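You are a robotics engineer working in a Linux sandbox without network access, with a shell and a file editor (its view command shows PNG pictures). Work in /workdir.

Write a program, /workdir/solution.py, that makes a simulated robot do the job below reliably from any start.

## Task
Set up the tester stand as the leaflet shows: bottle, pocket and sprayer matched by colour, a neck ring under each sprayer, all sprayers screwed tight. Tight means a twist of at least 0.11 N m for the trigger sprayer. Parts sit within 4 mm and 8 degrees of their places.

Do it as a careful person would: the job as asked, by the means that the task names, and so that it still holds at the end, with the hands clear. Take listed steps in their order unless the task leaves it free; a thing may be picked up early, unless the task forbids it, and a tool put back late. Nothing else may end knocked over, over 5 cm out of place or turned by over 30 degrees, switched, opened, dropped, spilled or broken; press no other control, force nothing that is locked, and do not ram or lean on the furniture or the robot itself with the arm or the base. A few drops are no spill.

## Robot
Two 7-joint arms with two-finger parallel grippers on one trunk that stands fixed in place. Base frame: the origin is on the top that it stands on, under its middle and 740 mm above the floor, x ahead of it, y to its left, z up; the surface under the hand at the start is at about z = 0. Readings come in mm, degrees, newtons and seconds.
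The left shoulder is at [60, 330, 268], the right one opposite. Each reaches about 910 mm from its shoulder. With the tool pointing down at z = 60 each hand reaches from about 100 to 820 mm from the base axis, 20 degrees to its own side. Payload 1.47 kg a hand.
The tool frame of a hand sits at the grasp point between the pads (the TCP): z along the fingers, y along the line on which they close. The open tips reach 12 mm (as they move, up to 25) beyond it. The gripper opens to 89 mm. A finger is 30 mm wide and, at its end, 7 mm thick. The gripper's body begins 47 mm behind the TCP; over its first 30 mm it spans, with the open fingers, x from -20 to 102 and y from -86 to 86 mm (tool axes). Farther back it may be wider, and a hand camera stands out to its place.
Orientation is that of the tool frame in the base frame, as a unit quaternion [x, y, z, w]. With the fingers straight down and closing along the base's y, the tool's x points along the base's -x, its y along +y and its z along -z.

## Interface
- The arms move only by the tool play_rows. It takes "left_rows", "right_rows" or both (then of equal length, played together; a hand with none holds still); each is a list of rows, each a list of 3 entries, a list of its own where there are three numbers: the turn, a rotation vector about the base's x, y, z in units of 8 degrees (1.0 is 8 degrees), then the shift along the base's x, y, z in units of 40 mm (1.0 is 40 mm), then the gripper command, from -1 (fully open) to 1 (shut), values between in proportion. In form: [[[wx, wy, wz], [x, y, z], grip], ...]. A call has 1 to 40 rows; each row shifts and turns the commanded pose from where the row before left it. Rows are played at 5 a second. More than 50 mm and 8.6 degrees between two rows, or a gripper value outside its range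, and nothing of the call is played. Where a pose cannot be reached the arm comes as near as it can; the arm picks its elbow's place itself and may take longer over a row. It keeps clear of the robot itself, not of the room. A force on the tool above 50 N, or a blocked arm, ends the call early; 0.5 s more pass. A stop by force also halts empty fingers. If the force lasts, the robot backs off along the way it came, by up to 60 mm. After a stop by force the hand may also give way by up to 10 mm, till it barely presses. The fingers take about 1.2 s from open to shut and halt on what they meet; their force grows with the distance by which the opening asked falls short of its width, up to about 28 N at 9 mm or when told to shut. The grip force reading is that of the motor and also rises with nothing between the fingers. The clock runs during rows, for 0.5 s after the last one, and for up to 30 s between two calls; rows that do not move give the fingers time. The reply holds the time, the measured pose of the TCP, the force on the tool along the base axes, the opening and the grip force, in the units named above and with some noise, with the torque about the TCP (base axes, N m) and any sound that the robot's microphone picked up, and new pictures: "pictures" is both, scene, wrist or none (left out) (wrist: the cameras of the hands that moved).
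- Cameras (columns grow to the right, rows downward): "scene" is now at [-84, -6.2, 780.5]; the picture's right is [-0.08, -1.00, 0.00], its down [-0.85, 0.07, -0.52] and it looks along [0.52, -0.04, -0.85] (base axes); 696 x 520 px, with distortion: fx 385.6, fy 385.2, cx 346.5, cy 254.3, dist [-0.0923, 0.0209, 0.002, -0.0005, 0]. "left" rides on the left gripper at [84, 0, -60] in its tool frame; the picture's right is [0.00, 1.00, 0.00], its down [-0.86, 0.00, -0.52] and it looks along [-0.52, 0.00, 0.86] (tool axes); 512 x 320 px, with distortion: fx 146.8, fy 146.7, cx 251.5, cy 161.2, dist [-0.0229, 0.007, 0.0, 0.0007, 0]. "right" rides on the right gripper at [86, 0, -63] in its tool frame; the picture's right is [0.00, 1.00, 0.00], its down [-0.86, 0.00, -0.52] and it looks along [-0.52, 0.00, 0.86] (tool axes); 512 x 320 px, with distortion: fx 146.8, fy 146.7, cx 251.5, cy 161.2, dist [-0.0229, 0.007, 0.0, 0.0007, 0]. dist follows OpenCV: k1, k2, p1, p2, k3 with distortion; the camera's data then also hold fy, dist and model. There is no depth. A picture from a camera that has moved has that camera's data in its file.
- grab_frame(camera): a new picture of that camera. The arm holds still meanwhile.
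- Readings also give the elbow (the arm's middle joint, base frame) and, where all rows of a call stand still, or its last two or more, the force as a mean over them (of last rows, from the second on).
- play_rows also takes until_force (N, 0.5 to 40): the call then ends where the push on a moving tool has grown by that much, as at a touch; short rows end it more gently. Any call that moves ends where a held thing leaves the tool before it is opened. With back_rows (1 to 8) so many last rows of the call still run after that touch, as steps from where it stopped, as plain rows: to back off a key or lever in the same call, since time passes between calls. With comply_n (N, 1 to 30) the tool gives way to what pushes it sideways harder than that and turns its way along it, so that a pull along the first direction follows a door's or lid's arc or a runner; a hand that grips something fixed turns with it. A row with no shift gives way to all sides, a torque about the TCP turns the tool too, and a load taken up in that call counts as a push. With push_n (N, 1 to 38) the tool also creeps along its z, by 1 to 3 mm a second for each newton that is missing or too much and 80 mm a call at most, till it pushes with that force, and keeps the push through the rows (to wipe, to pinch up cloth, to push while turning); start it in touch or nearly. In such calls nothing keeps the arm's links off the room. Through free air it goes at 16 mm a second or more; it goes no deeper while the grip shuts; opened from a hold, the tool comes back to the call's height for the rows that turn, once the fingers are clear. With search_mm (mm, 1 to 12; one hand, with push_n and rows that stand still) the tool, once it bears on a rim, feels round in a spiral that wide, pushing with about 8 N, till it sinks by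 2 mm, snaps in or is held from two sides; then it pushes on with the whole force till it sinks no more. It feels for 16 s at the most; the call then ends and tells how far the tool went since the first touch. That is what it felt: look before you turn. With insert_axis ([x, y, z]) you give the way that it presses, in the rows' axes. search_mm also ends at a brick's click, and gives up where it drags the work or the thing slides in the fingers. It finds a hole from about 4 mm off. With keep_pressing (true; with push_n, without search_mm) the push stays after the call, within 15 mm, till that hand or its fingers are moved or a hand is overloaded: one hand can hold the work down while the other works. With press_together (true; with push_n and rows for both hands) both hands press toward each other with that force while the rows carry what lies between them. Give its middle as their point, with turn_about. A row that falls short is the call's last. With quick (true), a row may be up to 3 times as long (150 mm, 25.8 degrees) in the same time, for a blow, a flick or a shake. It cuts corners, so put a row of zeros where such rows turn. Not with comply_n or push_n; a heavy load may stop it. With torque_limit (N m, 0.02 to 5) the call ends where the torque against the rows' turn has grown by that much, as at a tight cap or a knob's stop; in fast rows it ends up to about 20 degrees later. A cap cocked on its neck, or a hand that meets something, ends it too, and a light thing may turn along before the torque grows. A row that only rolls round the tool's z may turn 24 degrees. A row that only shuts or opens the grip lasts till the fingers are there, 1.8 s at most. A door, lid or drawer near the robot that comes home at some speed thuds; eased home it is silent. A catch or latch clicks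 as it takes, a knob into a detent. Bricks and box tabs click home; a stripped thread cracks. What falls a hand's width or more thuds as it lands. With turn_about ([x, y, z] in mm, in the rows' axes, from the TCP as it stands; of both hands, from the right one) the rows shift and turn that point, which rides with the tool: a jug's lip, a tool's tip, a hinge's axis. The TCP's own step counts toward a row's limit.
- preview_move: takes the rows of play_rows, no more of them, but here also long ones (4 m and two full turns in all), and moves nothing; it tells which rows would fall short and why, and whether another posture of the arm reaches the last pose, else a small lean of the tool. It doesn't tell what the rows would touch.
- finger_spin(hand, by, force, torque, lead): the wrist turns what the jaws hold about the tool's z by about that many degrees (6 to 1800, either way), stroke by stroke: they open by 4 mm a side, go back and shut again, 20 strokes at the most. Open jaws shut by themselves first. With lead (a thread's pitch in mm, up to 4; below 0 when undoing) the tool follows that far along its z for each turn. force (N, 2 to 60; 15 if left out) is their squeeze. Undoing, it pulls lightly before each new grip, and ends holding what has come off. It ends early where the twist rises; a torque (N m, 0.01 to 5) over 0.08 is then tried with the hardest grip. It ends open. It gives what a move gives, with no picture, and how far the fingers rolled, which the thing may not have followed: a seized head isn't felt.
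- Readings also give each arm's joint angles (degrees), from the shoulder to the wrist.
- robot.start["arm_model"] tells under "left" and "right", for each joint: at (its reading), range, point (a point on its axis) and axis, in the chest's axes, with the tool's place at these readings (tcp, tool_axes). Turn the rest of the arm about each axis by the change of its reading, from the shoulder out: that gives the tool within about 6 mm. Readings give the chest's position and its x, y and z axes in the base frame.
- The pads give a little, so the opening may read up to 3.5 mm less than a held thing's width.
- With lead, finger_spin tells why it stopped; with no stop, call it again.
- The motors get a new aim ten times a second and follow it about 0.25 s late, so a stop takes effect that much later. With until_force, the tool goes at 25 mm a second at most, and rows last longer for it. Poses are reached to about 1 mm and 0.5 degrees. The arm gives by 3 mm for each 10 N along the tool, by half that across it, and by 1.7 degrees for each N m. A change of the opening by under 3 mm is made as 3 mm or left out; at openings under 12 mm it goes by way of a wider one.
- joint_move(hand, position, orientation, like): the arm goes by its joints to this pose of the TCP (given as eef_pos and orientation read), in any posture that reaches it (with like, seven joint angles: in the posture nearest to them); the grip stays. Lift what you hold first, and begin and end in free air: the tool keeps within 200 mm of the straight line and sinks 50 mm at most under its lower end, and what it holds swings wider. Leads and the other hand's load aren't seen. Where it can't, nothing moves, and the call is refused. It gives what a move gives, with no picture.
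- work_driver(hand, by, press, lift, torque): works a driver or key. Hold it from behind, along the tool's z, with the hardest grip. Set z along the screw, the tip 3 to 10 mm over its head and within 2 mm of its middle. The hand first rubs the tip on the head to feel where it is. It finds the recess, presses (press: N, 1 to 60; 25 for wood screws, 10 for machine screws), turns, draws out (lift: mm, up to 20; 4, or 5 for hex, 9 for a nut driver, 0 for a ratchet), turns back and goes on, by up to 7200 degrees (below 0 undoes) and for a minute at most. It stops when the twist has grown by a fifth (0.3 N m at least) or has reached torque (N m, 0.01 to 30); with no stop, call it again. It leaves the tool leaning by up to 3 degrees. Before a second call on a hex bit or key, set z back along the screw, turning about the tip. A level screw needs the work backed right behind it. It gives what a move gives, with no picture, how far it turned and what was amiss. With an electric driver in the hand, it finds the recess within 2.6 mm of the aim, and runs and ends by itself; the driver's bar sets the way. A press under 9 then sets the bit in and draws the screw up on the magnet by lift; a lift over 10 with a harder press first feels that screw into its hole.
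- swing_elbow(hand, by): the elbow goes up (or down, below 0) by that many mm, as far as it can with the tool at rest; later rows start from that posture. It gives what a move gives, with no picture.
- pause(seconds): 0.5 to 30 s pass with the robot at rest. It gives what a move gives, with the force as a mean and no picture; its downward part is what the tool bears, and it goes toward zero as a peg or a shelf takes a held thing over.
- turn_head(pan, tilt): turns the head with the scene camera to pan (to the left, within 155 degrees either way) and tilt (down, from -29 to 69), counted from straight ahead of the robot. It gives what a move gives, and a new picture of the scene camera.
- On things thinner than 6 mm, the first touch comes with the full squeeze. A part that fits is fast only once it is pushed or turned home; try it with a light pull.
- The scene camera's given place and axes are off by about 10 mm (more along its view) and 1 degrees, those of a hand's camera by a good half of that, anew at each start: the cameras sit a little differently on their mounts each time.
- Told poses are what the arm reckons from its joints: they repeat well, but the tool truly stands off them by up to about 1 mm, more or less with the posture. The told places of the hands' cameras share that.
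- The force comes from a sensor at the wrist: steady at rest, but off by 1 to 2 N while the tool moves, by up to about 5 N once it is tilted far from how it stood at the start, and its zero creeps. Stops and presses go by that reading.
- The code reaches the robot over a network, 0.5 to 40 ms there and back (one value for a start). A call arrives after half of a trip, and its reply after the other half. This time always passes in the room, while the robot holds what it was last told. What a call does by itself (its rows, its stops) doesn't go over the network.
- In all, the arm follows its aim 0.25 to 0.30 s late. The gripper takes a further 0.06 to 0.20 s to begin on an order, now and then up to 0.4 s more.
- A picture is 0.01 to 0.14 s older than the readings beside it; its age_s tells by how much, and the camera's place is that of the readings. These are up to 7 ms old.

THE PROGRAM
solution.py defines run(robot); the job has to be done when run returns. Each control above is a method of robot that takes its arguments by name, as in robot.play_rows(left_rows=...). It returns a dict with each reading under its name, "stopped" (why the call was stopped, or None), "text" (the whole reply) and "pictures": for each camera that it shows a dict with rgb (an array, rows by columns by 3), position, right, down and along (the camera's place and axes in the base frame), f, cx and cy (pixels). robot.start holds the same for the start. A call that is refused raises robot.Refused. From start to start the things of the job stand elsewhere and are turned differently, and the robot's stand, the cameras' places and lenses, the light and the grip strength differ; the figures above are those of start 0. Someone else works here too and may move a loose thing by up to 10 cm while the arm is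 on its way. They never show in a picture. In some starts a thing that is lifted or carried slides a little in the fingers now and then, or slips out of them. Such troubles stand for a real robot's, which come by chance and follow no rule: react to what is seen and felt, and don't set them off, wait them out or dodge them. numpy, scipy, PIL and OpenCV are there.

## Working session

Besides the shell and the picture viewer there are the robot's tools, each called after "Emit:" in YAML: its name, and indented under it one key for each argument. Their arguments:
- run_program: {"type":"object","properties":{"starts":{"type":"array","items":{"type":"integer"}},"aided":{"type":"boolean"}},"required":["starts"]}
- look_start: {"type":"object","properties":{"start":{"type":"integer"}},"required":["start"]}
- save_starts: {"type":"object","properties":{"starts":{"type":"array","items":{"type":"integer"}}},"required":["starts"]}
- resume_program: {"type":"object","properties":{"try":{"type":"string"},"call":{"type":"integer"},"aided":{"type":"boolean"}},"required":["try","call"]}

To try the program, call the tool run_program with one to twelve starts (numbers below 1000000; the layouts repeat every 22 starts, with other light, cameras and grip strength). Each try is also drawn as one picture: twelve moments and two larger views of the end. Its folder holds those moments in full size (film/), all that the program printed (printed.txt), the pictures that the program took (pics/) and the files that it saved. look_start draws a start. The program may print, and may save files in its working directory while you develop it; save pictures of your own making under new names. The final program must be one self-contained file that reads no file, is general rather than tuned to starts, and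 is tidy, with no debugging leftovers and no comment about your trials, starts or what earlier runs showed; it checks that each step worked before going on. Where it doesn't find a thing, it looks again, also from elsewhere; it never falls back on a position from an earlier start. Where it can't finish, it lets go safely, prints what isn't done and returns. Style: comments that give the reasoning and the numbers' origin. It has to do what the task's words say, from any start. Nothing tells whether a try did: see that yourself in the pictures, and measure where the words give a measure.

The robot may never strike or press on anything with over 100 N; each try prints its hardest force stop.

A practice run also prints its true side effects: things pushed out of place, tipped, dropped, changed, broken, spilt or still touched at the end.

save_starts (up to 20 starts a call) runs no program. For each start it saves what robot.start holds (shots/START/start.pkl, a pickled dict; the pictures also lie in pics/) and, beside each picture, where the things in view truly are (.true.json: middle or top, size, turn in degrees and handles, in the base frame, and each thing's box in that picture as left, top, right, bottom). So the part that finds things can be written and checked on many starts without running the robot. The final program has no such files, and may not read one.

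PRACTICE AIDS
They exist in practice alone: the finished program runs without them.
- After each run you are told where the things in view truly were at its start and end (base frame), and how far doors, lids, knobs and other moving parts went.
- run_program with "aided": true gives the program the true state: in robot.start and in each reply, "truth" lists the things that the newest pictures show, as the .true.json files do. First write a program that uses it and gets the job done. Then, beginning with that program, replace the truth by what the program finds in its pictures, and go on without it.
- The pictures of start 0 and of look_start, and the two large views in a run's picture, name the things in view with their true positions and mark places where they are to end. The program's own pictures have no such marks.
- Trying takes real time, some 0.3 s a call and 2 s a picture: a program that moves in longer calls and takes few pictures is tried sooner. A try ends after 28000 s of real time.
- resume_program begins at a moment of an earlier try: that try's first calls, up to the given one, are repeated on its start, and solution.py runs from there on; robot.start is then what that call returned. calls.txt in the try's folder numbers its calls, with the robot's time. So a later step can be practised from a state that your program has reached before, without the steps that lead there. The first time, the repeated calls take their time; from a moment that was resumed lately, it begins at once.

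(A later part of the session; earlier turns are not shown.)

```bash
cd /workdir/dev; cat s8_hands.py
```

```text
from s7_bench import *  #DEV

# ---------------------------------------------------------------- picking up and handing over

# The tool's pose in the thing's frame, and whether the thing can be put in its place with this grasp.
Grasp = collections.namedtuple('Grasp', 'pose width cost placing')
BACK = shift(z=-80)     # from here the hand camera has the grasp point in the middle of its picture
NEAR = shift(z=-42)     # here the fingertips are just clear of the thing, whatever the grasp
# A grasp by one hand: its opening and posture, and from where (in the tool frame) it looks and goes in.
Pick = collections.namedtuple('Pick', 'hand grasp opening joints back', defaults=[None, BACK])
# How far each kind goes down from where it first meets its place.
ENTRY = {'bottle': POCKET_DEPTH, 'ring': MOUTH - SHOULDER, 'sprayer': TUBE + 3, 'post': SOCKET_DEPTH,
         'sign': SIGN_DEPTH}
HOVER = 12.0    # a held thing is measured this far over its place: more than it is likely to have slid
ODD = 100       # what an odd posture adds to a pick's cost: more than any usual pick costs
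# How a lying thing may be lifted out: straight up, or a little up (45 mm clear the stand's step), aside and up.
WAYS_OUT = [[Z * 140]] + [[Z * lift, moved(turn(Z, azimuth), X * aside), Z * (140 - lift)]
                          for aside in (5, 12, 25, 55, 90, 140) for lift in (10, 45) for azimuth in range(0, 360, 20)]
# Hand-overs are made low and in front of the stand if there is room, so that little can fall far.
MEETING_PLACES = [(x, y, z) for z in (230, 320, 410) for x in (260, 350, 440) for y in (0, -110, 110)]
MEETING_SWINGS = [turn(Z, yaw) @ turn(Y, -pitch) @ turn(X, roll)
                  for pitch in (0, 30, -30, 60) for yaw, roll in ((0, 0), (0, 20), (0, -20), (25, 0), (-25, 0))]


def grasps_at(tips, approach, closing, width, yaws=(0,), tilts=(0,), cost=0.0, placing=False):
    """Grasps with the fingertips at tips, turned about the thing's z, and tilted both ways about the closing line.

    Tilted, the leading corner of a finger (30 mm wide) keeps that depth and moves toward the middle.
    """
    grasps = []
    for yaw, tilt, side in itertools.product(yaws, {*tilts, *np.negative(tilts)}, (1, -1)):
        axes, slope = np.eye(4), math.sin(math.radians(tilt))
        axes[:3, :3] = np.c_[np.cross(closing, approach) * side, closing * side, approach]
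        pose = turn(Z, yaw) @ at(tips, axes) @ shift(12 * slope, 0, -15 * abs(slope)) @ turn(Y, tilt)
        grasps.append(Grasp(pose @ shift(z=-tip_depth(width)), width, cost + abs(tilt) / 15, placing))
    return grasps


@functools.cache
def grasps_of(kind):
    """Tilted grasps reach under the rack, and near an arm's foot, where its elbow cannot fold enough."""
    half_round, both_sides = range(0, 180, 15), (0, 180)
    if kind == 'bottle':        # by the neck; by the body if it has fallen over
        return (grasps_at(Z * (SHOULDER + 3), -Z, Y, 24, half_round, (0, 20, 35), placing=True)
                + grasps_at((12, 0, 70), X, Y, 63.4, both_sides, (0, 30, 45))
                + grasps_at((0, 12, 70), Y, X, 42, both_sides, (0, 30, 45)))
    if kind == 'ring':          # upright, upside down and on its side
        return (grasps_at(Z * 3, -Z, Y, 39.5, half_round, (0, 15, 28), placing=True)
                + grasps_at(Z * 3, -Z, Y, 39.5, half_round, (45, 58))
                + grasps_at(Z * 15, Z, Y, 40.7, half_round, (0, 20, 35, 45, 58))
                + grasps_at((7, 0, 9), X, Y, 40, range(0, 360, 15), (0, 20))
                + grasps_at((-3, 0, 9), X, Z, 18, range(0, 360, 15), cost=1)
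                + grasps_at((-11, 0, 9), X, Z, 18, range(0, 360, 15), cost=3))
    if kind == 'sprayer':
        # By the head from above. With the camera at the nozzle's end, the trigger would hide the tube.
        grasps = [grasp for grasp in grasps_at(Z * 29, -Z, Y, 26, placing=True) if grasp.pose[0, 0] > 0]
        # A lying one is taken by its tube, which leaves the head free for the other hand.
        for z, yaw, beyond in itertools.product((-30, -52, -74, -95), (0, 12, -12, 25, -25, 45, -45), (12, 7)):
            grasps += grasps_at((0, beyond, z), Y, X, 4.2, (yaw, yaw + 180), (0, 20, 40, 60),
                                abs(yaw) / 12 + abs(z + 45) / 50 + 6 / beyond)
        for side, beyond in itertools.product((1, -1), (9, 2)):     # by the head, only to draw it into the open
            grasps += grasps_at((-8.4, beyond * side, 41), Y * side, X, 76, (0,), (0, 20, 40, 60), 6 + 4 / beyond)
            grasps += grasps_at((19, beyond * side, 27), Y * side, Z, 53.5, (0,), (0, 20, 40), 7 + 4 / beyond)
        return grasps
    if kind == 'post':
        grasps = [grasp for end in (1, -1) for grasp in grasps_at(Z * 92 * end, -Z * end, Y, 16, (0, 90), placing=True)]
        for z in (0, 35, -35, 70, -70):     # across, as it lies; near its middle it does not swing
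            grasps += grasps_at((5, 0, z), X, Y, 16, range(0, 360, 90), (0, 25, 45), abs(z) / 40)
        return grasps
    # The sign: by its board, off the middle only to move it, and by its socket if it has fallen over.
    grasps = grasps_at(Z * 57, -Z, X, 4.6, tilts=(0, 20, 30, 40, 55), placing=True)
    for y in (25, -25, 48, -48):
        grasps += grasps_at((0, y, 62), -Z, X, 4.6, tilts=(0, 15, 30, 45), cost=1)
    return grasps + grasps_at((7, 0, 10), X, Y, 24.7, both_sides, (0, 30, 45))


def path(start, shifts, stride):
    """Poses along shifts. The first 10 mm are left out, as what lies against something does so on any way."""
    corners = itertools.accumulate(shifts, lambda pose, step: shift(*step) @ pose, initial=start)
    return [pose for one, two in itertools.pairwise(corners) for pose in leg(one, two, stride)
            if apart(pose, start) > 10.1]


def points_down(tool, within):
    return lean(tool) > 180 - within


def off_the_table(tool, opening):
    return (carried_points(opening, None, 4.0) @ tool[2, :3]).min() + tool[2, 3] > 2.3


def untidiness(thing):
    """The rank of the way in which the thing lies; a way that is not listed ranks last."""
    ups = [unit(up) for up, _ in rests_of(thing)]
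    near = [any((thing.pose @ alike)[2, :3] @ up > 0.95 for alike in ALIKE[thing.kind]) for up in ups]
    return (near + [True]).index(True)


def handiest_rest(thing, grip, opening):
    """The rank and pose of the handiest way in which the thing can be set down with this grip."""
    ups = list(enumerate(up for up, _ in rests_of(thing)))
    if thing.kind == 'ring':        # it is so flat that it falls back on its base from a slant of up to 67 degrees
        ups[1:1] = [(0, moved(turn(Y, slant), Z)) for slant in (25, 45)]
    for rank, up in ups:
        rest = resting(thing.shape, up)
        rest = min((rest @ alike for alike in ALIKE[thing.kind]), key=lambda pose: (pose @ inverse(grip))[2, 2])
        if points_down(rest @ inverse(grip), 66) and off_the_table(rest @ inverse(grip), opening):
            return rank, rest
    return math.inf, None


def strain(joints):
    """Grows as the last joint nears its limit, the elbow folds up or straightens, or the wrist straightens."""
    return ((joints[6] / 130) ** 2 + max(joints[3] - 152, 0) / 6 + max(55 - joints[3], 0) / 15
            + max(25 - abs(joints[5]), 0) / 10)


def rights(thing, grasp):
    """Whether a bottle, ring or sign that has fallen over can be set down in a handier way with this grasp."""
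    return (thing.kind in ('bottle', 'ring', 'sign')
            and handiest_rest(thing, inverse(grasp.pose), grasp.width)[0] < untidiness(thing))


class Hands:
    """Gets a thing into a hand that can put it in its place."""

    def __init__(self, bench):
        self.bench, self.robot = bench, bench.robot
        self.grasp = None       # how the thing in hand was gripped
        self.righting = False   # whether it was gripped only to be set down the right way up
        self.tried = []         # tool poses that were tried in this step and have not got it done
        self.misses = collections.Counter()     # how often the fingers did not get hold of each thing
        DEBUG.hands = self  #DEV

    # ------------------------------------------------------------ planning

    def times_tried(self, tool):
        """What has failed is not simply repeated: tool poses near one that was tried count as the same."""
        return sum(apart(tool, pose) < 15 and angle_between(tool, pose) < 12 for pose in self.tried)

    def picks(self, hand, thing):
        """The grasps for which the hand has room and which its arm can reach, best first. Odd postures come last."""
        arm, space, ranked = self.robot.arms[hand], self.bench.space(hand, thing), []
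        for grasp in grasps_of(thing.kind):
            tool = thing.pose @ grasp.pose
            for spare in (22, 12) if points_down(tool, 68) and off_the_table(tool, grasp.width) else ():
                opening = min(grasp.width + spare, WIDE)
                gap = space.gap(moved(tool, carried_points(opening, None, 4.0)), enough=12)
                for index, joints in enumerate([arm.posture(tool), *arm.odd_postures(tool)] if gap > 3.5 else ()):
                    if joints is not None and space.admits([joints], opening, 3):
                        cost = grasp.cost + 15 / min(gap, 12) + 20 / spare + strain(joints)
                        cost += 1.5 * self.times_tried(tool) + ODD * (index > 0)
                        ranked.append((cost, Pick(hand, grasp, opening, joints)))
                if gap >= 12:
                    break
        return [pick for _, pick in sorted(ranked, key=lambda entry: entry[0])]

    def ways_out(self, thing):
        """The ways, best first, on which a lying thing grazes others hardly more than it must."""
        space, points = Space(None, self.bench.known(thing) + [MAST]), thing.shape.cloud(4.0)[0]
        grazing = [space.crowding(points, path(thing.pose, way, 5), 3.5) for way in WAYS_OUT]
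        # Each point that passes within 2 mm counts about 2; each mm aside is made to count 0.3.
        ranked = sorted(zip(grazing, WAYS_OUT), key=lambda entry: entry[0] + 0.3 * np.linalg.norm(sum(entry[1])[:2]))
        return [way for cost, way in ranked if cost < 1.5 * min(grazing) + 20]

    def way_out(self, hand, thing, grasp, joints, ways_out):
        """The shifts by which the gripped thing comes free, or None: a sprayer may lie partly under the rack."""
        if lean(thing.pose) < 30:       # an upright sprayer's tube hangs in the rack
            return [Z * (TUBE + 15 if thing.kind == 'sprayer' else 10)]
        space, tool = self.bench.space(hand, thing), thing.pose @ grasp.pose
        return next((way for way in ways_out(thing)
                     if space.follow(joints, path(tool, way, 15), grasp.width, 3) is not None), None)

    def with_a_way(self, hand, thing, picks):
        """Those of picks with a free way there and out again."""
        start, itself = self.robot.joints(hand), Space(self.robot.arms[hand], [thing])
        space, everything, ways = self.bench.space(hand, thing), self.bench.space(hand), functools.cache(self.ways_out)
        for pick in picks:
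            tool = thing.pose @ pick.grasp.pose
            if not (itself.fits(tool, pick.opening, 1.5) and self.way_out(hand, thing, pick.grasp, pick.joints, ways)):
                continue
            for ready in (tool @ BACK, raised(tool @ NEAR, 40)):        # the elbow may not fold enough for the first
                way = everything.route(start, ready, pick.opening, like=pick.joints)
                poses = leg(ready, tool @ NEAR) + leg(tool @ NEAR, tool)
                if way and space.follow(way.joints, poses, pick.opening, 3) is not None:
                    yield pick._replace(back=inverse(tool) @ ready)
                    break

    def placement(self, hand, thing, grip, goals):
        """Of the poses in which the thing may end, the one that this hand and grip reach most easily. Or None."""
        arm, options = self.robot.arms[hand], []
        for goal in goals:
            tool = goal @ inverse(grip)
            above = raised(tool, ENTRY[thing.kind] + HOVER)
            joints = arm.posture(above) if points_down(tool, 70) else None
            if joints is not None:
                options.append((strain(joints), joints, leg(above, tool), goal))
        arm_parts = self.bench.parked_parts(other(hand))
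        # The fingers go close by the things that carry the place.
        for _, joints, poses, goal in sorted(options, key=lambda option: option[0]):
            hosts = [host for host in self.bench.known() if np.linalg.norm((host.pose - goal)[:2, 3]) < 15]
            if self.bench.space(hand, thing, *hosts, arm_parts=arm_parts).follow(joints, poses, 50, 6) is not None:
                return goal
        return None

    def meetings(self, giver, thing, grip, opening, goals):
        """Ways for the other hand to take the thing over and place it, as (the giver's pose, the taker's pick)."""
        bench, taker, arms = self.bench, other(giver), self.robot.arms
        alone = Space(arms[taker], [Thing('hand', hand_shape(round(opening)), inverse(grip))])
        picks = [Pick(taker, grasp, grasp.width + 24) for grasp in grasps_of(thing.kind)
                 if grasp.placing and not grasp.cost]
        picks = [pick for pick in picks if alone.fits(pick.grasp.pose, pick.opening, 4, table=False)
                 and self.placement(taker, thing, inverse(pick.grasp.pose), goals) is not None]
        # The farther apart the two hands, the better.
        picks.sort(key=lambda pick: -round(apart(pick.grasp.pose, inverse(grip)), -1))
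        space = bench.space(giver, thing)
        for place, pick in itertools.product(MEETING_PLACES, picks[:4]):
            # The two tools make a V, each leaning toward its own side, with the giver's camera uppermost.
            tools = inverse(grip), pick.grasp.pose
            half = math.acos(np.clip(tools[0][:3, 2] @ tools[1][:3, 2], -1, 1)) / 2
            wanted = [(0, -arms[hand].side * math.sin(half), -math.cos(half)) for hand in (giver, taker)]
            square = turn(Rotation.align_vectors(wanted + [Z], [tools[0][:3, 2], tools[1][:3, 2], tools[0][:3, 0]],
                                                 (1, 1, 0.01))[0].as_rotvec(degrees=True))
            for swing in MEETING_SWINGS:
                pose = shift(*place) @ swing @ square @ shift(*-(tools[0] + tools[1])[:3, 3] / 2)
                give, take = (pose @ tool for tool in tools)
                giving, ready = arms[giver].posture(give), arms[taker].posture(take @ BACK)
                if (giving is None or ready is None or max(strain(giving), strain(ready)) > 2 or self.times_tried(give)
                        or not space.admits([giving], opening, 20, thing.put(grip))):
                    continue
                room = bench.space(taker, thing, arm_parts=[MAST, *arms[giver].parts(giving, give, opening)])
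                if (room.follow(ready, leg(take @ BACK, take), pick.opening, 4) is not None
                        and arms[giver].track(giving, leg(give, give @ BACK))):
                    yield give, pick

    def choose(self, things, goals):
        """The thing and pick that lead to one of goals in the fewest steps."""
        picks = functools.cache(self.picks)

        def options(suits, tries=2):
            for thing in things:
                for hand in self.bench.hands_for(thing.middle()):
                    suited = (pick for pick in picks(hand, thing)
                              if suits(thing, pick.grasp) and self.times_tried(thing.pose @ pick.grasp.pose) < tries)
                    for pick in itertools.islice(self.with_a_way(hand, thing, suited), 8):
                        yield thing, pick, inverse(pick.grasp.pose)

        for thing, pick, grip in options(lambda thing, grasp: grasp.placing):
            if self.placement(pick.hand, thing, grip, goals) is not None:
                return thing, pick
        for thing, pick, _ in options(rights):
            return thing, pick
        for thing, pick, grip in options(lambda thing, grasp: not grasp.placing):
            if any(self.meetings(pick.hand, thing, grip, pick.grasp.width, goals)):
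                return thing, pick
        for thing, pick, _ in options(lambda thing, grasp: True, math.inf):       # to move it to a better spot
            return thing, pick
        raise HemmedIn(f'no hand can get at the {things[0].name}')

    def in_the_way(self, thing):
        """The loose neighbours without any one of which a hand could get at the thing."""
        found = []
        for neighbour in self.bench.known(thing, *self.bench.fixed):
            if cdist(neighbour.points(), thing.points()).min() < 150:
                pose, neighbour.pose = neighbour.pose, None
                if any(any(self.with_a_way(hand, thing, self.picks(hand, thing))) for hand in HANDS):
                    found.append(neighbour)
                neighbour.pose = pose
        return found

    # ------------------------------------------------------------ doing

    def grip(self, hand, thing, grasp):
        """Goes in, the last of it by touch, and shuts the fingers."""
        robot, tool = self.robot, thing.pose @ grasp.pose
        robot.go(hand, tool @ NEAR, exact=True)
        if robot.touch(hand, tool, 5) and apart(robot.pose(hand), tool) > 3:
            robot.go(hand, tool @ NEAR)
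            raise Trouble(f'the {hand} hand touched something on its way to the {thing.name}')
        opening = robot.asked[hand]
        robot.open_to(hand, max(grasp.width - 12, 0))       # 9 mm short of the width gives the full force
        DEBUG.log('  gripped', thing.name, robot.opening(hand), robot.force(hand), (inverse(robot.pose(hand)) @ tool)[:3, 3])  #DEV
        # The pads give by up to 3.5 mm.
        if not max(grasp.width - 5, 0.5) < robot.opening(hand) < grasp.width + 4:
            robot.open_to(hand, opening)
            robot.go(hand, tool @ NEAR)
            raise Trouble(f'the {hand} hand did not get hold of the {thing.name}')
        # Shutting, the pads draw the thing to the middle between them and turn it square to them.
        missed = inverse(robot.pose(hand)) @ tool
        remaining = twist(np.r_[missed[:3, 3], rotvec(missed)] * (1, 0, 1, 0, 1, 0))
        self.grasp, self.bench.grips[hand] = grasp, (thing, remaining @ inverse(grasp.pose))

    def take(self, things, goals):
        """Grips one of things and tells with which hand. It looks again on arrival, as things get moved."""
        bench, robot = self.bench, self.robot
        for _ in range(5):
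            if all(thing.pose is None for thing in things):
                bench.seek(things[0])
            bench.seek_all()
            located = [thing for thing in things if thing.pose is not None]
            if not located:
                continue
            thing, (hand, grasp, opening, like, back) = self.choose(located, goals)
            DEBUG.tag = 'pick'; DEBUG.log('pick', thing.name, hand, (thing.pose @ grasp.pose)[:3, 3], f'tilt {180 - lean(thing.pose @ grasp.pose):.0f}', opening, grasp.cost, like.round())  #DEV
            planned = thing.pose
            self.tried.append(planned @ grasp.pose)
            robot.open_to(hand, opening)
            bench.travel(hand, planned @ grasp.pose @ back, like)
            views = [robot.view(hand)]
            if not bench.refresh(views, thing):
                if thing.pose is not None:      # else it may just show badly from here, so this counts as a try
                    self.tried.pop()
                bench.find(views, around(planned[:3, 3], 300))
            elif (offset(thing, planned, thing.pose) < 10
                  and bench.space(hand, thing).fits(thing.pose @ grasp.pose, opening, 2)):
                self.righting = rights(thing, grasp)
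                try:
                    self.grip(hand, thing, grasp)
                    return hand
                except Trouble:
                    self.misses[thing] += 1
                    if self.misses[thing] % 2 == 0:     # it is not where it seems to be, and is sought anew
                        bench.forget(thing)
                    raise
        raise Trouble(f'the {things[0].name} was never where it had been seen')

    def pick_up(self, things, goals):
        """Lifts one of things by touch, and puts it back if it catches on something. Tells with which hand."""
        hand = self.take(things, goals)
        robot, thing, way = self.robot, self.bench.grips[hand][0], []
        for step in self.way_out(hand, thing, self.grasp, robot.joints(hand), self.ways_out) or WAYS_OUT[0]:
            DEBUG.log('  way out', step) if not step[2] else 0  #DEV
            way.append(robot.pose(hand))
            if robot.touch(hand, shift(*step) @ way[-1], 8):
                if robot.holds(hand):
                    for pose in reversed(way):
                        robot.touch(hand, pose, 5)
                    self.let_go(hand)
                raise Trouble(f'the {thing.name} did not come free')
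        return hand

    def let_go(self, hand):
        """Opens by 10 mm a side and draws back along the fingers."""
        self.bench.known()
        del self.bench.grips[hand]
        self.robot.open_to(hand, min(self.robot.opening(hand) + 20, WIDE))
        with contextlib.suppress(Balked):       # the other arm may be in the way of the last of it
            self.robot.go(hand, self.robot.pose(hand) @ shift(z=-60))

    def hand_over(self, giver, goals):
        """The other hand measures the held thing and takes it over. Tells whether there was a way."""
        bench, robot, taker = self.bench, self.robot, other(giver)
        thing, grip = bench.grips[giver]
        bench.park(taker)
        space = bench.space(giver)
        for give, pick in self.meetings(giver, thing, grip, robot.opening(giver), goals):
            if bench.route(giver, give, space):
                break
        else:
            return False
        DEBUG.tag = 'over'; DEBUG.log('hand over', thing.name, give[:3, 3])  #DEV
        self.tried.append(give)
        robot.open_to(taker, pick.opening)
        bench.travel(giver, give)
        for _ in range(3):
            ready = robot.pose(giver) @ bench.grips[giver][1] @ pick.grasp.pose @ BACK
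            bench.travel(taker, ready)
            bench.measure(giver, [robot.view(taker)], ACROSS_HAND)
            if apart(thing.pose @ pick.grasp.pose @ BACK, ready) < 10:
                break
        self.grip(taker, thing, pick.grasp)
        self.let_go(giver)
        bench.park(giver)
        return True

    def set_down(self, hand):
        """Puts the held thing on a free spot that both hands reach with ease, or an upright sprayer in the rack."""
        bench, robot = self.bench, self.robot
        thing, grip = bench.grips[hand]
        space, rest = bench.space(hand), handiest_rest(thing, grip, robot.opening(hand))[1]
        if rest is None:
            hover = TUBE + HOVER
            poses = sorted((hole for hole in bench.rack_holes() if space.gap(moved(hole, [Z * 30])) > 25),
                           key=lambda hole: -apart(hole, thing.pose))
        else:
            hover, spots = 25, sorted(itertools.product(range(140, 580, 40), range(-520, 560, 40)),
                                      key=lambda spot: math.dist(spot, (260, 0)))
            poses = (shift(*spot) @ turn(Z, yaw) @ rest for spot in spots for yaw in range(0, 360, 45))
            poses = (pose for pose in poses if space.gap(thing.put(pose).points(), enough=50) > 45)
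        for tool in (pose @ inverse(grip) for pose in poses):
            joints = None if self.times_tried(tool) else space.arm.posture(tool)
            if joints is not None and strain(joints) < 2 and bench.route(hand, raised(tool, hover), space):
                DEBUG.log('set down', thing.name, (tool @ grip)[:3, 3], f'lean {lean(tool @ grip):.0f}')  #DEV
                self.tried.append(tool)
                bench.travel(hand, raised(tool, hover))
                robot.touch(hand, raised(tool, -1), 3)
                if apart(robot.pose(hand), tool) > 15:
                    raise Trouble(f'the {thing.name} met something on its way down')
                self.let_go(hand)
                if thing.kind == 'ring':        # it rocks or rolls to rest, so it is looked for anew
                    bench.forget(thing)
                return
        raise Trouble(f'there is no free spot for the {thing.name}')

    def fetch(self, things, goals):
        """Gives the hand that holds one of things, and the pose among goals in which it can put it."""
        bench = self.bench
        for _ in range(7):
            try:
                hand = next(iter(bench.grips), None) or self.pick_up(things, goals)
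            except HemmedIn:
                neighbours = [each for thing in things if thing.pose is not None for each in self.in_the_way(thing)]
                if not neighbours:
                    raise
                hand = self.pick_up(neighbours, [])
            wanted = bench.grips[hand][0] in things
            goal = self.placement(hand, *bench.grips[hand], goals) if wanted and self.grasp.placing else None
            if goal is not None:
                return hand, goal
            if not wanted or self.grasp.placing or self.righting or not self.hand_over(hand, goals):
                self.set_down(hand)
        raise Trouble(f'no hand gets the {things[0].name} to its place')

    def recover(self):
        """After trouble: notes what has left the fingers, frees what is not carried and gets the hands some room."""
        bench, robot = self.bench, self.robot
        robot.call('pause', seconds=2)      # for what fell to come to rest
        bench.known()
        for hand in HANDS:
            if hand in bench.grips:
                robot.open_to(hand, robot.asked[hand])      # a stop halts the fingers; empty ones now shut
            if hand in bench.grips and not robot.holds(hand):
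                DEBUG.log('  dropped', robot.pose(hand)[:3, 3], [(t['centre'], t['tilt']) for t in DEBUG.truth if bench.grips[hand][0].kind in t['name']])  #DEV
                bench.forget(bench.grips.pop(hand)[0])
            elif hand not in bench.grips and robot.holds(hand):
                robot.open_to(hand, min(robot.opening(hand) + 16, WIDE))
        if len(bench.grips) == 2:       # the giver's grasp is the older one
            self.let_go(next(iter(bench.grips)))
        for hand in HANDS:
            space = bench.space(hand, arm_parts=[MAST])
            if not space.fits(robot.pose(hand), robot.opening(hand), 10, bench.load(hand)):
                bench.back_off(hand)
```

```bash
cd /workdir/dev; cat s9_job.py; cat w8.py w9.py dv.py
```

```text
from s8_hands import *  #DEV

# ---------------------------------------------------------------- the job

THREADED = MOUTH - 4    # the height of a sprayer's collar on its bottle where the thread takes
# From there the thread has three turns to its stop. The seal is met 30 degrees before, and the twist then
# grows by about 0.006 N m a degree; 4 degrees short of the stop it is well over what is asked for.
SEAL, TIGHT_AT, PITCH = 1050.0, 1076.0, 3.0
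TIGHT = 0.155           # the 0.11 N m asked for, the thread's own friction (0.03) and the sensor's noise
AT_STOP = 0.18          # the twist with the seal fully pressed
CLEAR_OF_HEAD = 42.0    # an opening that passes a sprayer's head and does not reach its neighbours
SEATED = (1.5, 1.5, 0.3, 0.5, 0.5, 2)       # how far a thing that is in place may be from where it is thought
ATTEMPTS = 8            # failures of one step after which the job is given up

# One of things is to go onto host, at the pose seat in the host's frame.
Step = collections.namedtuple('Step', 'words things host seat')


class Job:
    """Puts the things in their places and screws the sprayers on."""

    def __init__(self, controls):
        controls = DEBUG.wrap(controls)  #DEV
        self.robot = Robot(controls)
        self.bench = Bench(self.robot)
        self.hands = Hands(self.bench)
        self.screwed = {}       # how far each sprayer on a bottle has been turned, till it is tight
        self.failures = collections.Counter()       # of each step
        self.undone = collections.Counter()         # how often each sprayer was unscrewed again
        DEBUG.job = self; DEBUG.restore(self)  #DEV

    # ------------------------------------------------------------ putting a thing in its place

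    def line_up(self, hand, host, seat):
        """Brings the held thing over its seat on host; gives the tool's pose for the seat itself.

        Both are measured in the same pictures, so that most of the cameras' errors drop out.
        """
        bench = self.bench
        thing, seen = bench.grips[hand][0], host.put(host.pose)
        height = ENTRY[thing.kind] + HOVER
        for attempt in range(3):
            bench.travel(hand, raised(seen.pose @ seat, height) @ inverse(bench.grips[hand][1]))
            # The end of a long thing is far off after a small swing, and what has slid has swung too.
            views, seen.pose = bench.inspect(hand, attempt > 0 or thing.kind not in ('bottle', 'ring')), host.pose
            fit(views, [seen], bench.known(host), SEATED)
            quality, length = match(views, seen, bench.known(host))
            if quality < GONE / 2 and length > 50:      # the sign hides most of the post
                if host is not bench.stand:
                    bench.forget(host)
                raise Trouble(f'the {host.name} is not to be seen under the {thing.name}')
            miss = offset(thing, thing.pose, raised(seen.pose @ seat, height))
            DEBUG.log('  line up', host.name, seen.middle() - host.middle(), quality, 'miss', miss, DEBUG.off(self.robot, seen))  #DEV
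            if miss < 4:
                break
        return seen.pose @ seat @ inverse(bench.grips[hand][1])

    def lower(self, hand, tool, force=5):
        """Goes down till it touches, at most 4 mm past tool; tells how far short of tool it ended."""
        robot = self.robot
        robot.touch(hand, raised(tool, -4), force)
        DEBUG.log('  lowered', (robot.pose(hand) - tool)[:3, 3], robot.force(hand))  #DEV
        if not robot.holds(hand):
            raise Trouble(f'the {hand} hand has lost its load')
        return (robot.pose(hand) - tool)[2, 3]

    def has_caught(self, hand, sprayer):
        """Whether the held sprayer has taken the thread: then a lift takes the bottle along."""
        bench, robot, lift = self.bench, self.robot, 24     # less than a pocket's depth
        bottle, landed, qualities = bench.bottles[sprayer.colour], robot.pose(hand), []
        robot.touch(hand, raised(landed, lift), 8)
        view = robot.view(hand)
        others = [thing for thing in bench.known(bottle) if thing.kind != 'ring']
        for height in (0, lift):
            seen = bottle.put(raised(bottle.pose, height))
            fit([view], [seen], others, SEATED)
            qualities.append(match([view], seen, others)[0])
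        DEBUG.log('  caught?', np.array(qualities))  #DEV
        self.lower(hand, landed)
        return qualities[1] > qualities[0]

    def feel_in(self, hand, tool, rim, enough):
        """Lowers the held thing over a rim, that high over its seat, till it is less than enough short of tool.

        Where it lands on the rim, the torque at the wrist tells on which side. A ring, collar or socket is
        then moved toward that side, a bottle or post away from it. It is lifted for that, as it would
        drag a loose bottle or post along.
        """
        robot, (thing, grip) = self.robot, self.bench.grips[hand]
        step = {'bottle': -1.6, 'post': -1.0}.get(thing.kind, 1.0)
        # The arm's give makes some 10 N of 5.5 mm. So much under its edge would swing a bottle in the fingers.
        press = 3.5 if thing.kind == 'bottle' else 5.5
        drift = np.zeros(3)
        for attempt in itertools.count():
            robot.go(hand, raised(tool, rim + 4), exact=True)
            free = robot.wrench(hand)
            rim = self.lower(hand, tool)
            # A sprayer that has slid in the fingers takes the thread sooner than reckoned.
            if rim < enough or (attempt and thing.kind == 'sprayer' and self.has_caught(hand, thing)):
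                return
            if attempt == (3 if thing.kind == 'post' else 10):      # pressing swings the post in the fingers
                robot.go(hand, raised(tool, ENTRY[thing.kind] + HOVER))
                raise Trouble(f'the {thing.name} does not go in')
            landed = robot.pose(hand)
            robot.play(hand, leg(landed, raised(landed, -press)), rest=0)
            force, torque = robot.wrench(hand) - free
            pressed = robot.pose(hand)
            axis = (pressed @ grip - pressed)[:3, 3]
            if thing.kind != 'sprayer':
                axis[2] = moved(pressed @ grip, thing.shape.corners)[:, 2].min() - pressed[2, 3]
            side = ((axis[2] * force + 1000 * np.cross(Z, torque)) / max(force[2], 1) - axis) * (1, 1, 0)
            # A pocket's bevels twist a bottle that is askew toward the way in which it fits.
            couple = torque[2] - np.cross(axis + side, force)[2] / 1000
            yaw = 2.5 * np.sign(couple) if thing.kind in ('bottle', 'post') and abs(couple) > 0.05 else 0
            DEBUG.log('  pressed', (pressed - tool)[:3, 3], force, torque, 'side', side, couple, yaw)  #DEV
            if force[2] > 2:
                # A third of the last step is kept: that speeds a long way and shortens a step back.
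                middle, drift = shift(*(landed @ grip)[:3, 3]), (unit(side) * step + drift / 3) * (yaw == 0)
                tool = shift(*drift) @ middle @ turn(Z, yaw) @ inverse(middle) @ tool
                robot.go(hand, raised(landed, 2))
            else:       # it has slipped over the rim, and goes on from there
                rim -= press + 4

    def put(self, things, host, seat):
        """Puts one of things on its seat, which is given in the host's frame."""
        bench, robot, kind = self.bench, self.robot, things[0].kind
        goals = [host.pose @ seat @ alike for alike in ALIKE[kind]]
        for thing in things:        # what slipped out over its place may have fallen right into it
            if kind != 'sprayer' and not bench.grips and thing not in bench.given_up:
                bench.seek(thing)
                if any(apart(thing.pose, goal) < 3.5 and angle_between(thing.pose, goal) < 10 for goal in goals):
                    return bench.fixed.add(thing)
        hand, goal = self.hands.fetch(things, goals)
        thing = bench.grips[hand][0]
        bench.bound_for[thing] = goal
        DEBUG.tag = 'place'  #DEV
        tool = self.line_up(hand, host, inverse(host.pose) @ goal)
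        if kind == 'sprayer':       # first the tube goes into the mouth, then the collar over the neck
            robot.go(hand, raised(tool, ENTRY[kind] + 6), exact=True)
            if self.lower(hand, raised(tool, 20), 3) > 0:
                robot.go(hand, raised(tool, ENTRY[kind] + HOVER))
                raise Trouble("the tube missed the bottle's mouth")
            self.feel_in(hand, tool, MOUTH - THREADED + 1, 2.2)
            held = robot.pose(hand) @ bench.grips[hand][1]
            bench.grips[hand] = thing, inverse(robot.pose(hand)) @ raised(held, (goal - held)[2, 3])
            self.screwed[thing] = 0.0
        else:
            # A thing that has slid in the fingers is seated that much sooner.
            self.feel_in(hand, tool, ENTRY[kind] + 2, 10)
            if kind == 'post':      # beside its socket it goes as deep, and would fall over
                bench.inspect(hand, True)
                if offset(thing, thing.pose, goal) > 12:
                    robot.touch(hand, raised(robot.pose(hand), ENTRY[kind] + HOVER), 8)
                    raise Trouble('the post went down beside its socket')
            self.hands.let_go(hand)
            self.check(hand, thing, goal)

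    def check(self, hand, thing, goal):
        """Looks whether the thing is at goal, and if so counts it as placed."""
        bench = self.bench
        DEBUG.tag = 'check'  #DEV
        view, thing.pose = self.robot.view(hand), goal
        fit([view], [thing], bench.known(thing), SEATED)
        quality = match([view], thing, bench.known(thing))[0]
        DEBUG.log('placed', thing.name, thing.middle() - thing.put(goal).middle(), rotvec(thing.pose @ inverse(goal)), quality, DEBUG.off(self.robot, thing), 't', self.robot.reading['time'])  #DEV
        if quality < GONE:
            bench.forget(thing)
            raise Trouble(f'the {thing.name} is not in its place')
        bench.fixed.add(thing)

    # ------------------------------------------------------------ screwing

    def swivel(self, hand, sprayer, angle, **options):
        """Turns the gripped sprayer clockwise about its own axis; tells why it was stopped, if it was."""
        robot, axis = self.robot, shift(*sprayer.pose[:3, 3])
        start, count = robot.pose(hand), math.ceil(abs(angle) / 8)
        poses = [axis @ turn(Z, -angle * (k + 1) / count) @ inverse(axis) @ start for k in range(count)]
        stopped = robot.play(hand, poses, **options)
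        turned = angle / 2 + wrap(heading(start) - heading(robot.pose(hand)) - angle / 2)
        rise = PITCH * (max(self.screwed[sprayer], 0) - max(self.screwed[sprayer] + turned, 0)) / 360
        sprayer.pose = axis @ shift(z=rise) @ turn(Z, -turned) @ inverse(axis) @ sprayer.pose
        self.screwed[sprayer] += turned
        return stopped

    def regrip(self, hand, sprayer, sense):
        """Lets go of the head and takes it again half a turn back; it is oblong, so less will not do."""
        robot, shut = self.robot, self.robot.asked[hand]
        tool = sprayer.pose @ grasps_of('sprayer')[0].pose
        tool = max((tool @ half for half in HALF_TURNS), key=lambda pose: -pose[:3, 0] @ robot.pose(hand)[:3, 0])
        robot.open_to(hand, CLEAR_OF_HEAD)
        clear = raised(robot.pose(hand), 34)
        roll = [clear @ turn(Z, -20 * k * sense) for k in range(1, 10)]     # a row that only rolls may turn 24 degrees
        robot.play(hand, leg(robot.pose(hand), clear) + roll, rest=0)
        robot.go(hand, raised(tool, 34))
        robot.go(hand, tool, exact=True)
        robot.open_to(hand, shut)
        if not robot.holds(hand):
            raise Trouble(f'the {hand} hand did not get hold of the {sprayer.name} again')

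    def wind(self, hand, sprayer, up_to, **options):
        """Turns the sprayer till its count is up_to or it is stopped, in strokes as long as the wrist allows."""
        robot, sense = self.robot, np.sign(up_to - self.screwed[sprayer])
        for _ in range(12):
            tool, left = robot.pose(hand), abs(up_to - self.screwed[sprayer])
            room = max(angle for angle in range(0, 260, 20) if robot.arms[hand].track(
                robot.joints(hand), [tool @ turn(Z, part * sense) for part in range(20, angle + 1, 20)]))
            last = left + 50 <= room        # the last stroke leaves room for tightening
            stroke = left if last else min(room, left - 20)
            stopped = stroke > 0 and self.swivel(hand, sprayer, stroke * sense, **options)
            DEBUG.log('  stroke', self.screwed[sprayer], (robot.pose(hand) - sprayer.pose)[:3, 3], robot.force(hand), robot.torque(hand)[2], robot.joints(hand)[6], robot.opening(hand), (stopped or '')[:60])  #DEV
            if last or stopped:
                return
            self.regrip(hand, sprayer, sense)
        raise Trouble(f'the {hand} wrist has no room to turn the {sprayer.name}')

    def tighten(self, hand, sprayer, zero):
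        """A stop by torque backs off again, so the end is felt for in small steps; tells whether it came.

        Once it is tight, it is still turned on to bring the nozzle to the front, but not against the stop.
        """
        robot, end = self.robot, self.screwed[sprayer] + 45
        while self.screwed[sprayer] < end:
            felt = robot.torque(hand)[2] - zero
            if felt > TIGHT - 0.04:
                felt = robot.wrench(hand)[1, 2] - zero
            DEBUG.log('  tighten', self.screwed[sprayer], felt, heading(sprayer.pose))  #DEV
            if felt > (TIGHT if self.screwed[sprayer] > TIGHT_AT - 3 else AT_STOP):
                return True
            if self.swivel(hand, sprayer, 7 if felt < 0.06 else 2.5):
                raise Trouble(f'the {sprayer.name} is stuck')
        return False

    def screw(self, sprayer):
        """Screws the sprayer tight. If that comes at the wrong count, it is cocked or askew, and is undone again."""
        bench, robot = self.bench, self.robot
        hand = next(iter(bench.grips), None) or self.hands.take([sprayer], [self.bench.bound_for[sprayer]])
        bench.known()
        del bench.grips[hand]       # from here on the bottle carries it
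        zero = robot.wrench(hand)[1, 2]
        DEBUG.log('  engaged', sprayer.pose[:3, 3], heading(sprayer.pose), zero)  #DEV
        if self.screwed[sprayer] < SEAL:
            self.wind(hand, sprayer, SEAL, push_n=4, torque_limit=0.15)
        tight = self.tighten(hand, sprayer, zero)
        if not tight:       # the thread may have taken late
            self.wind(hand, sprayer, self.screwed[sprayer] + 400, push_n=4, torque_limit=0.1)
            tight = self.tighten(hand, sprayer, zero)
        # Of the 8 degrees allowed, one is kept for the measuring. A nozzle that is askew a third time is left so.
        tolerance = 7 if self.undone[sprayer] < 2 else 180
        if not tight or abs(self.screwed[sprayer] - TIGHT_AT) > tolerance:
            self.undone[sprayer] += 1
            self.screwed[sprayer] = min(self.screwed[sprayer], TIGHT_AT)
            self.wind(hand, sprayer, -60, push_n=1)
            del self.screwed[sprayer]
            raise Trouble(f'the {sprayer.name} did not get tight with its nozzle to the front')
        robot.open_to(hand, CLEAR_OF_HEAD)
        robot.go(hand, raised(robot.pose(hand), 60))
        self.check(hand, sprayer, sprayer.pose)
        del self.screwed[sprayer]

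    # ------------------------------------------------------------ the whole

    def steps(self):
        """What the leaflet still asks for, stage by stage."""
        bench, stages = self.bench, [[], [], [], [], []]
        loose = [ring for ring in bench.rings if ring not in bench.fixed]
        for colour, bottle in bench.bottles.items():
            sprayer, place = bench.sprayers[colour], bench.stand.pose @ shift(*SEATS[colour])
            if bottle not in bench.fixed:
                stages[0].append(Step(f'the {bottle.name} in its pocket', [bottle], bench.stand, shift(*SEATS[colour])))
            if all(ring in loose or apart(ring.pose, raised(place, SHOULDER)) > 20 for ring in bench.rings):
                rings = sorted(loose, key=lambda ring: 0 if ring.pose is None else apart(ring.pose, place))
                stages[1].insert(0, Step(f'a ring on the {bottle.name}', rings, bottle, shift(z=SHOULDER)))
            if sprayer not in bench.fixed:
                # The thread takes wherever it is begun, so the nozzle is set to end up at the front.
                place = bottle.pose if bottle in bench.fixed else place
                seat = inverse(place) @ at(moved(place, Z * THREADED), bench.stand.pose) @ turn(Z, TIGHT_AT)
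                stages[2].append(Step(f'the {sprayer.name} tight on its bottle', [sprayer], bottle, seat))
        if bench.post not in bench.fixed:
            seat = shift(z=SOCKET_FLOOR + POST_LENGTH / 2)
            stages[3].append(Step('the post in its socket', [bench.post], bench.stand, seat))
        else:       # of the poses in which it looks the same, the one that is square with the stand
            bench.post.pose = min((bench.post.pose @ alike for alike in ALIKE['post']),
                                  key=lambda pose: angle_between(pose, bench.stand.pose))
        if bench.sign not in bench.fixed:
            seat = shift(z=POST_LENGTH / 2 - SIGN_DEPTH)
            stages[4].append(Step('the sign on the post', [bench.sign], bench.post, seat))
        return [stage for stage in stages if stage]

    def work(self):
        """Does step after step. After trouble the state is taken anew from what is felt and seen."""
        bench, hands = self.bench, self.hands
        bench.survey()
        if DEBUG.survey_only:  #DEV
            DEBUG.truth = self.robot.controls.start['truth'] + DEBUG.seen  #DEV
            for t in bench.things: DEBUG.log('result', t.name, *(['MISSING'] if t.pose is None else [t.middle(), DEBUG.off(self.robot, t)]))  #DEV
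            raise DEBUG.Enough()  #DEV
        while stages := self.steps():
            # What is in hand is finished first. Else a step that fails waits for the others of its stage,
            # whose things may be in its way.
            begun = [held for held, _ in bench.grips.values()] + list(self.screwed)
            step = min(stages[0], key=lambda step: (not set(begun) & set(step.things), self.failures[step.words] // 3))
            try:
                if not self.screwed:
                    self.put(step.things, step.host, step.seat)
                if self.screwed:
                    self.screw(step.things[0])
                hands.tried.clear()
                bench.bound_for.clear()
            except Trouble as trouble:
                DEBUG.log('TROUBLE', step.words, '-', trouble, 't', self.robot.reading['time'])  #DEV
                DEBUG.tag = 'trouble'; self.robot.view('scene')  #DEV
                self.failures[step.words] += 1
                if self.failures[step.words] == ATTEMPTS:
                    raise
                with contextlib.suppress(Trouble):
                    hands.recover()
                    # What keeps failing in this grip is put down, to be looked at and gripped anew.
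                    if bench.grips and self.failures[step.words] % 2 == 0:
                        hands.set_down(next(iter(bench.grips)))

    def finish(self):
        """Puts down what is still held and takes the hands clear."""
        with contextlib.suppress(Trouble):
            self.hands.recover()
        for hand in [*self.bench.grips] * 3:
            with contextlib.suppress(Trouble):
                if hand in self.bench.grips:
                    self.hands.set_down(hand)
        for hand in HANDS:
            with contextlib.suppress(Trouble):
                if hand in self.bench.grips:        # no spot was found: straight down till it rests
                    self.robot.touch(hand, at(self.robot.pose(hand)[:3, 3] * (1, 1, 0), self.robot.pose(hand)), 3)
                    self.hands.let_go(hand)
                self.bench.park(hand)


def run(robot):
    job = Job(robot)
    try:
        job.work()
    except DEBUG.Enough: pass  #DEV
    except Trouble as trouble:
        left = [step.words for stage in job.steps() for step in stage] if job.bench.stand.pose is not None else ['all']
        print(f'Stopped: {trouble}. Not done: {"; ".join(left)}.')
    finally:
        job.finish()
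from dv import *
DEBUG.save=False; DEBUG.log=lambda *a:None
r,b,v=state('042_start76',80); h='left'
print(v.cam, r.joints(h), r.pose(h)[:3,3], r.pose(h)[:3,2], b.grips.keys())
x,grip=b.grips[h]; print(grip)
goal=b.post.pose
S=b.stand.pose
for half in HALF_TURNS:
    g=raised(S@shift(z=8+250-20)@half,32)@inverse(grip); print(g[:3,3],r.arms[h].posture(g))
    if np.linalg.norm(g[:3,3]-(350.8,40.5,354.2))<5: G=g
whyroute(b.space(h),r.joints(h),G,r.opening(h),b.load(h))
from dv import *
DEBUG.save=False; DEBUG.log=lambda *a:None
log=open('/workdir/runs/042_start81/log.txt').read(); n=int(re.search(r'\[\s*(\d+)[^\n]*pick ring',log).group(1))
r,b,v=state('042_start81',n); h='right'; arm=r.arms[h]; print(arm.limits.T)
setjoints(r,'left',r.arms['left'].parked,42)
j=np.array([19.5, -18.2, 3.8, 174.4, -64.9, 27.4, -52.8]); setjoints(r,h,j,36.4); print('tool',r.pose(h)[:3,3],lean(r.pose(h)),'slack',arm.slack(j))
ring=min(b.rings,key=lambda t:np.linalg.norm(t.middle()-(315,-278,9))); ring.pose=raised(ring.pose,9); b.grips[h]=ring,inverse(r.pose(h))@ring.pose
sp=b.space(h); bo=b.bottles['blue']
for yaw in range(0,360,45):
    goal=bo.pose@shift(z=126+45.5)@turn(Z,yaw)@inverse(b.grips[h][1]); w=b.route(h,goal,sp)
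    if w: print(yaw,w.rise[:3,3]); W=w
P=leg(r.pose(h),W.rise@r.pose(h)); T=arm.track(j,P)
for p,q in zip(P,T[1:]): print(p[:3,3],q,'gap %.1f'%sp.gap(moved(p,carried_points(36.4,b.load(h),4.))))
print('fine',np.array([sp.gap(moved(p,carried_points(36.4,b.load(h),4.))) for p in leg(r.pose(h),W.rise@r.pose(h),8)]))
j2=np.array([31.6, -36.5, -5.5, 168.2, -36.2, 49.3, -87.9]); p=arm.tool(j2); print(p[:3,3],lean(p),sp.gap(moved(p,carried_points(36.4,b.load(h),4.))))
# dev helpers for the final modules
from s9_job import *
from s2_shapes import *
import pickle,glob,time,re
np.set_printoptions(precision=1,suppress=True,linewidth=160)
class Ctl:
    class Refused(Exception): pass
def load(run,pat='snap*'):
    st=int(re.search(r'start(\d+)',run).group(1))
    c=Ctl(); c.start=pickle.load(open(f'/workdir/shots/{st%22}/start.pkl','rb')); r=Robot(c); V=[]
    for f in sorted(glob.glob(f'/workdir/runs/{run}/{pat}')):
        d=pickle.load(open(f,'rb')); r.reading=d['last']; n=f.split('/')[-1][:-4].split('_')
        v=View(d['pic'],r.cameras[n[1]],r.parts(*HANDS)); v.cam=n[1]; v.tag=n[2]; v.n=int(n[0][4:]); v.l=d['last']; V.append(v)
    return r,V
def truth(st):
    import json
    return json.load(open(f'/workdir/shots/{st%22}/pics/000_scene.true.json'))['things']
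def tile(v,th,ot=(),size=400,pad=8,whole=False):
    ot=list(ot); o=[v.outline(t,ot+th[:i]+th[i+1:]) for i,t in enumerate(th)]
    uv=np.vstack([a[1] for a in o]); nr=np.vstack([a[2] for a in o]); ex=np.vstack([a[3] for a in o])
    off,w=v.find_edges(uv,nr,ex,1.5) if len(uv) else (np.zeros(0),np.zeros(0))
    box=uv if len(uv)>3 else np.clip(v.project(th[0].points()),0,v.size)
    c=(box.min(0)+box.max(0))/2; h=(box.max(0)-box.min(0)).max()/2+pad; H=size
    if whole: c=v.size/2; h=v.size[0]/2; H=int(size*320/512)
    k=size/2/h*(1 if v.size[0]>600 else -1); m=np.array([size,H])/2
    im=cv2.warpAffine(np.clip(v.image[:,:,::-1]*190,0,255).astype(np.uint8),np.array([[k,0,m[0]-k*c[0]],[0,k,m[1]-k*c[1]]]),(size,H),flags=cv2.INTER_CUBIC)
    for p,g in zip(m+k*(uv-c),(w>0.4)&(np.abs(off)<0.9)): cv2.circle(im,(int(p[0]*16),int(p[1]*16)),12 if abs(k)<3 else 18,(255,0,255) if g else (255,255,0),-1,cv2.LINE_AA,4)
    cv2.putText(im,f'{getattr(v,"n","")} {th[0].name}',(3,12),0,0.4,(0,0,255),1)
    return im
def sheet(out,ims,cols):
    ims=list(ims)
    while len(ims)%cols: ims.append(np.zeros_like(ims[0]))
    cv2.imwrite(out,np.vstack([np.hstack(ims[i:i+cols]) for i in range(0,len(ims),cols)]))
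def err(c): return np.r_[c.error[:3,3],rotvec(c.error)*10]
@functools.lru_cache(None)
def _glob(p): return glob.glob(p)
def state(run,n):
    """bench and view as they were at log number n"""
    f=glob.glob(f'/workdir/runs/{run}/snap{n-1:03d}*')[0]; d=pickle.load(open(f,'rb')); st=int(re.search(r'start(\d+)',run).group(1))
    c=Ctl(); c.start=pickle.load(open(f'/workdir/shots/{st%22}/start.pkl','rb')); r=Robot(c); r.reading=d['last']; b=Bench(r); s=d['state']
    th=b.things if int(run[:3])>38 else b.things[:2]+[b.rack]+b.things[2:6]+b.things[7:]
    for t,p in zip(th,s['poses']): t.pose=p
    for k,e in s['cams'].items(): r.cameras[k].error=e
    b.grips={h:(th[i],g) for h,(i,g) in s['grips'].items()}; b.fixed={th[i] for i in s['fixed']}
    r.asked=dict(s['asked'])
    cam=f.split('/')[-1].split('_')[1]; v=View(d['pic'],r.cameras[cam],r.parts(*HANDS)); v.n=n; v.cam=cam; DEBUG.truth=d['truth']
    return r,b,v
def setjoints(r,h,j,opening=None):
    p=r.arms[h].tool(j); r.reading=dict(r.reading); r.reading[h+'_joint angles']=list(j); r.reading[h+'_eef_pos']=list(p[:3,3]); r.reading[h+'_orientation']=Rotation.from_matrix(p[:3,:3]).as_quat().tolist()
    if opening is not None: r.reading[h+'_grip_width']=opening
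def why(sp,P,op,margin,load=None,tag=''):
    arm=sp.arm
    if P is None: print('  ',tag,'track fails'); return False
    for k,q in enumerate(P):
        if sp.admits([q],op,margin,load): continue
        balls,radii,pose=arm.balls(q),arm.radii,arm.tool(q); column,lower=slice(len(COLUMN)),slice(-len(LOWER_ARM),None)
        hand=moved(pose,carried_points(op,load,4.)); near=np.vstack([np.c_[hand,np.full(len(hand),3.)],np.c_[balls[lower],radii[lower]]])
        g=[sp.gap(balls[i:i+1],radii[i]) for i in range(column.stop,len(balls))]; d,i=sp.tree.query(hand)
        print('  ',tag,f'{k}/{len(P)}',q,'column %.0f arm %.0f (ball %d) hand %.1f at'%((cdist(near[:,:3],balls[column])-near[:,3:]-radii[column]).min(),min(g),np.argmin(g)+column.stop,d.min()),sp.tree.data[i[d.argmin()]],'zmin %.0f xmax %.0f'%(hand[:,2].min(),hand[:,0].max())); return False
    return True
def whyroute(sp,j,goal,op,load=None):
    arm=sp.arm; start=arm.tool(j); print('goal',goal[:3,3],arm.posture(goal),sp.fits(goal,op,3,load))
    hang=max(-(carried_points(op,load,10.)@p[2,:3]).min() for p in (start,goal))
    for height in OVERHEAD+hang+np.array([0,40,80,120,170]):
        first,last=(p if p[2,3]>=height else arm.drawn_in(raised(p,height-p[2,3])) for p in (start,goal))
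        over=arm.posture(last); print(' h %.0f'%height,over,sp.fits(first,op,15,load),sp.fits(last,op,15,load))
        if over is None: continue
        why(sp,arm.track(over,leg(last,goal)),op,3,load,'down'); T=arm.track(j,leg(start,first)); why(sp,T,op,1,load,'up')
        if T: why(sp,np.linspace(T[-1],over,2+int(np.abs((over-T[-1])/SWING_STEP).max())),op,15,load,'swing')
```

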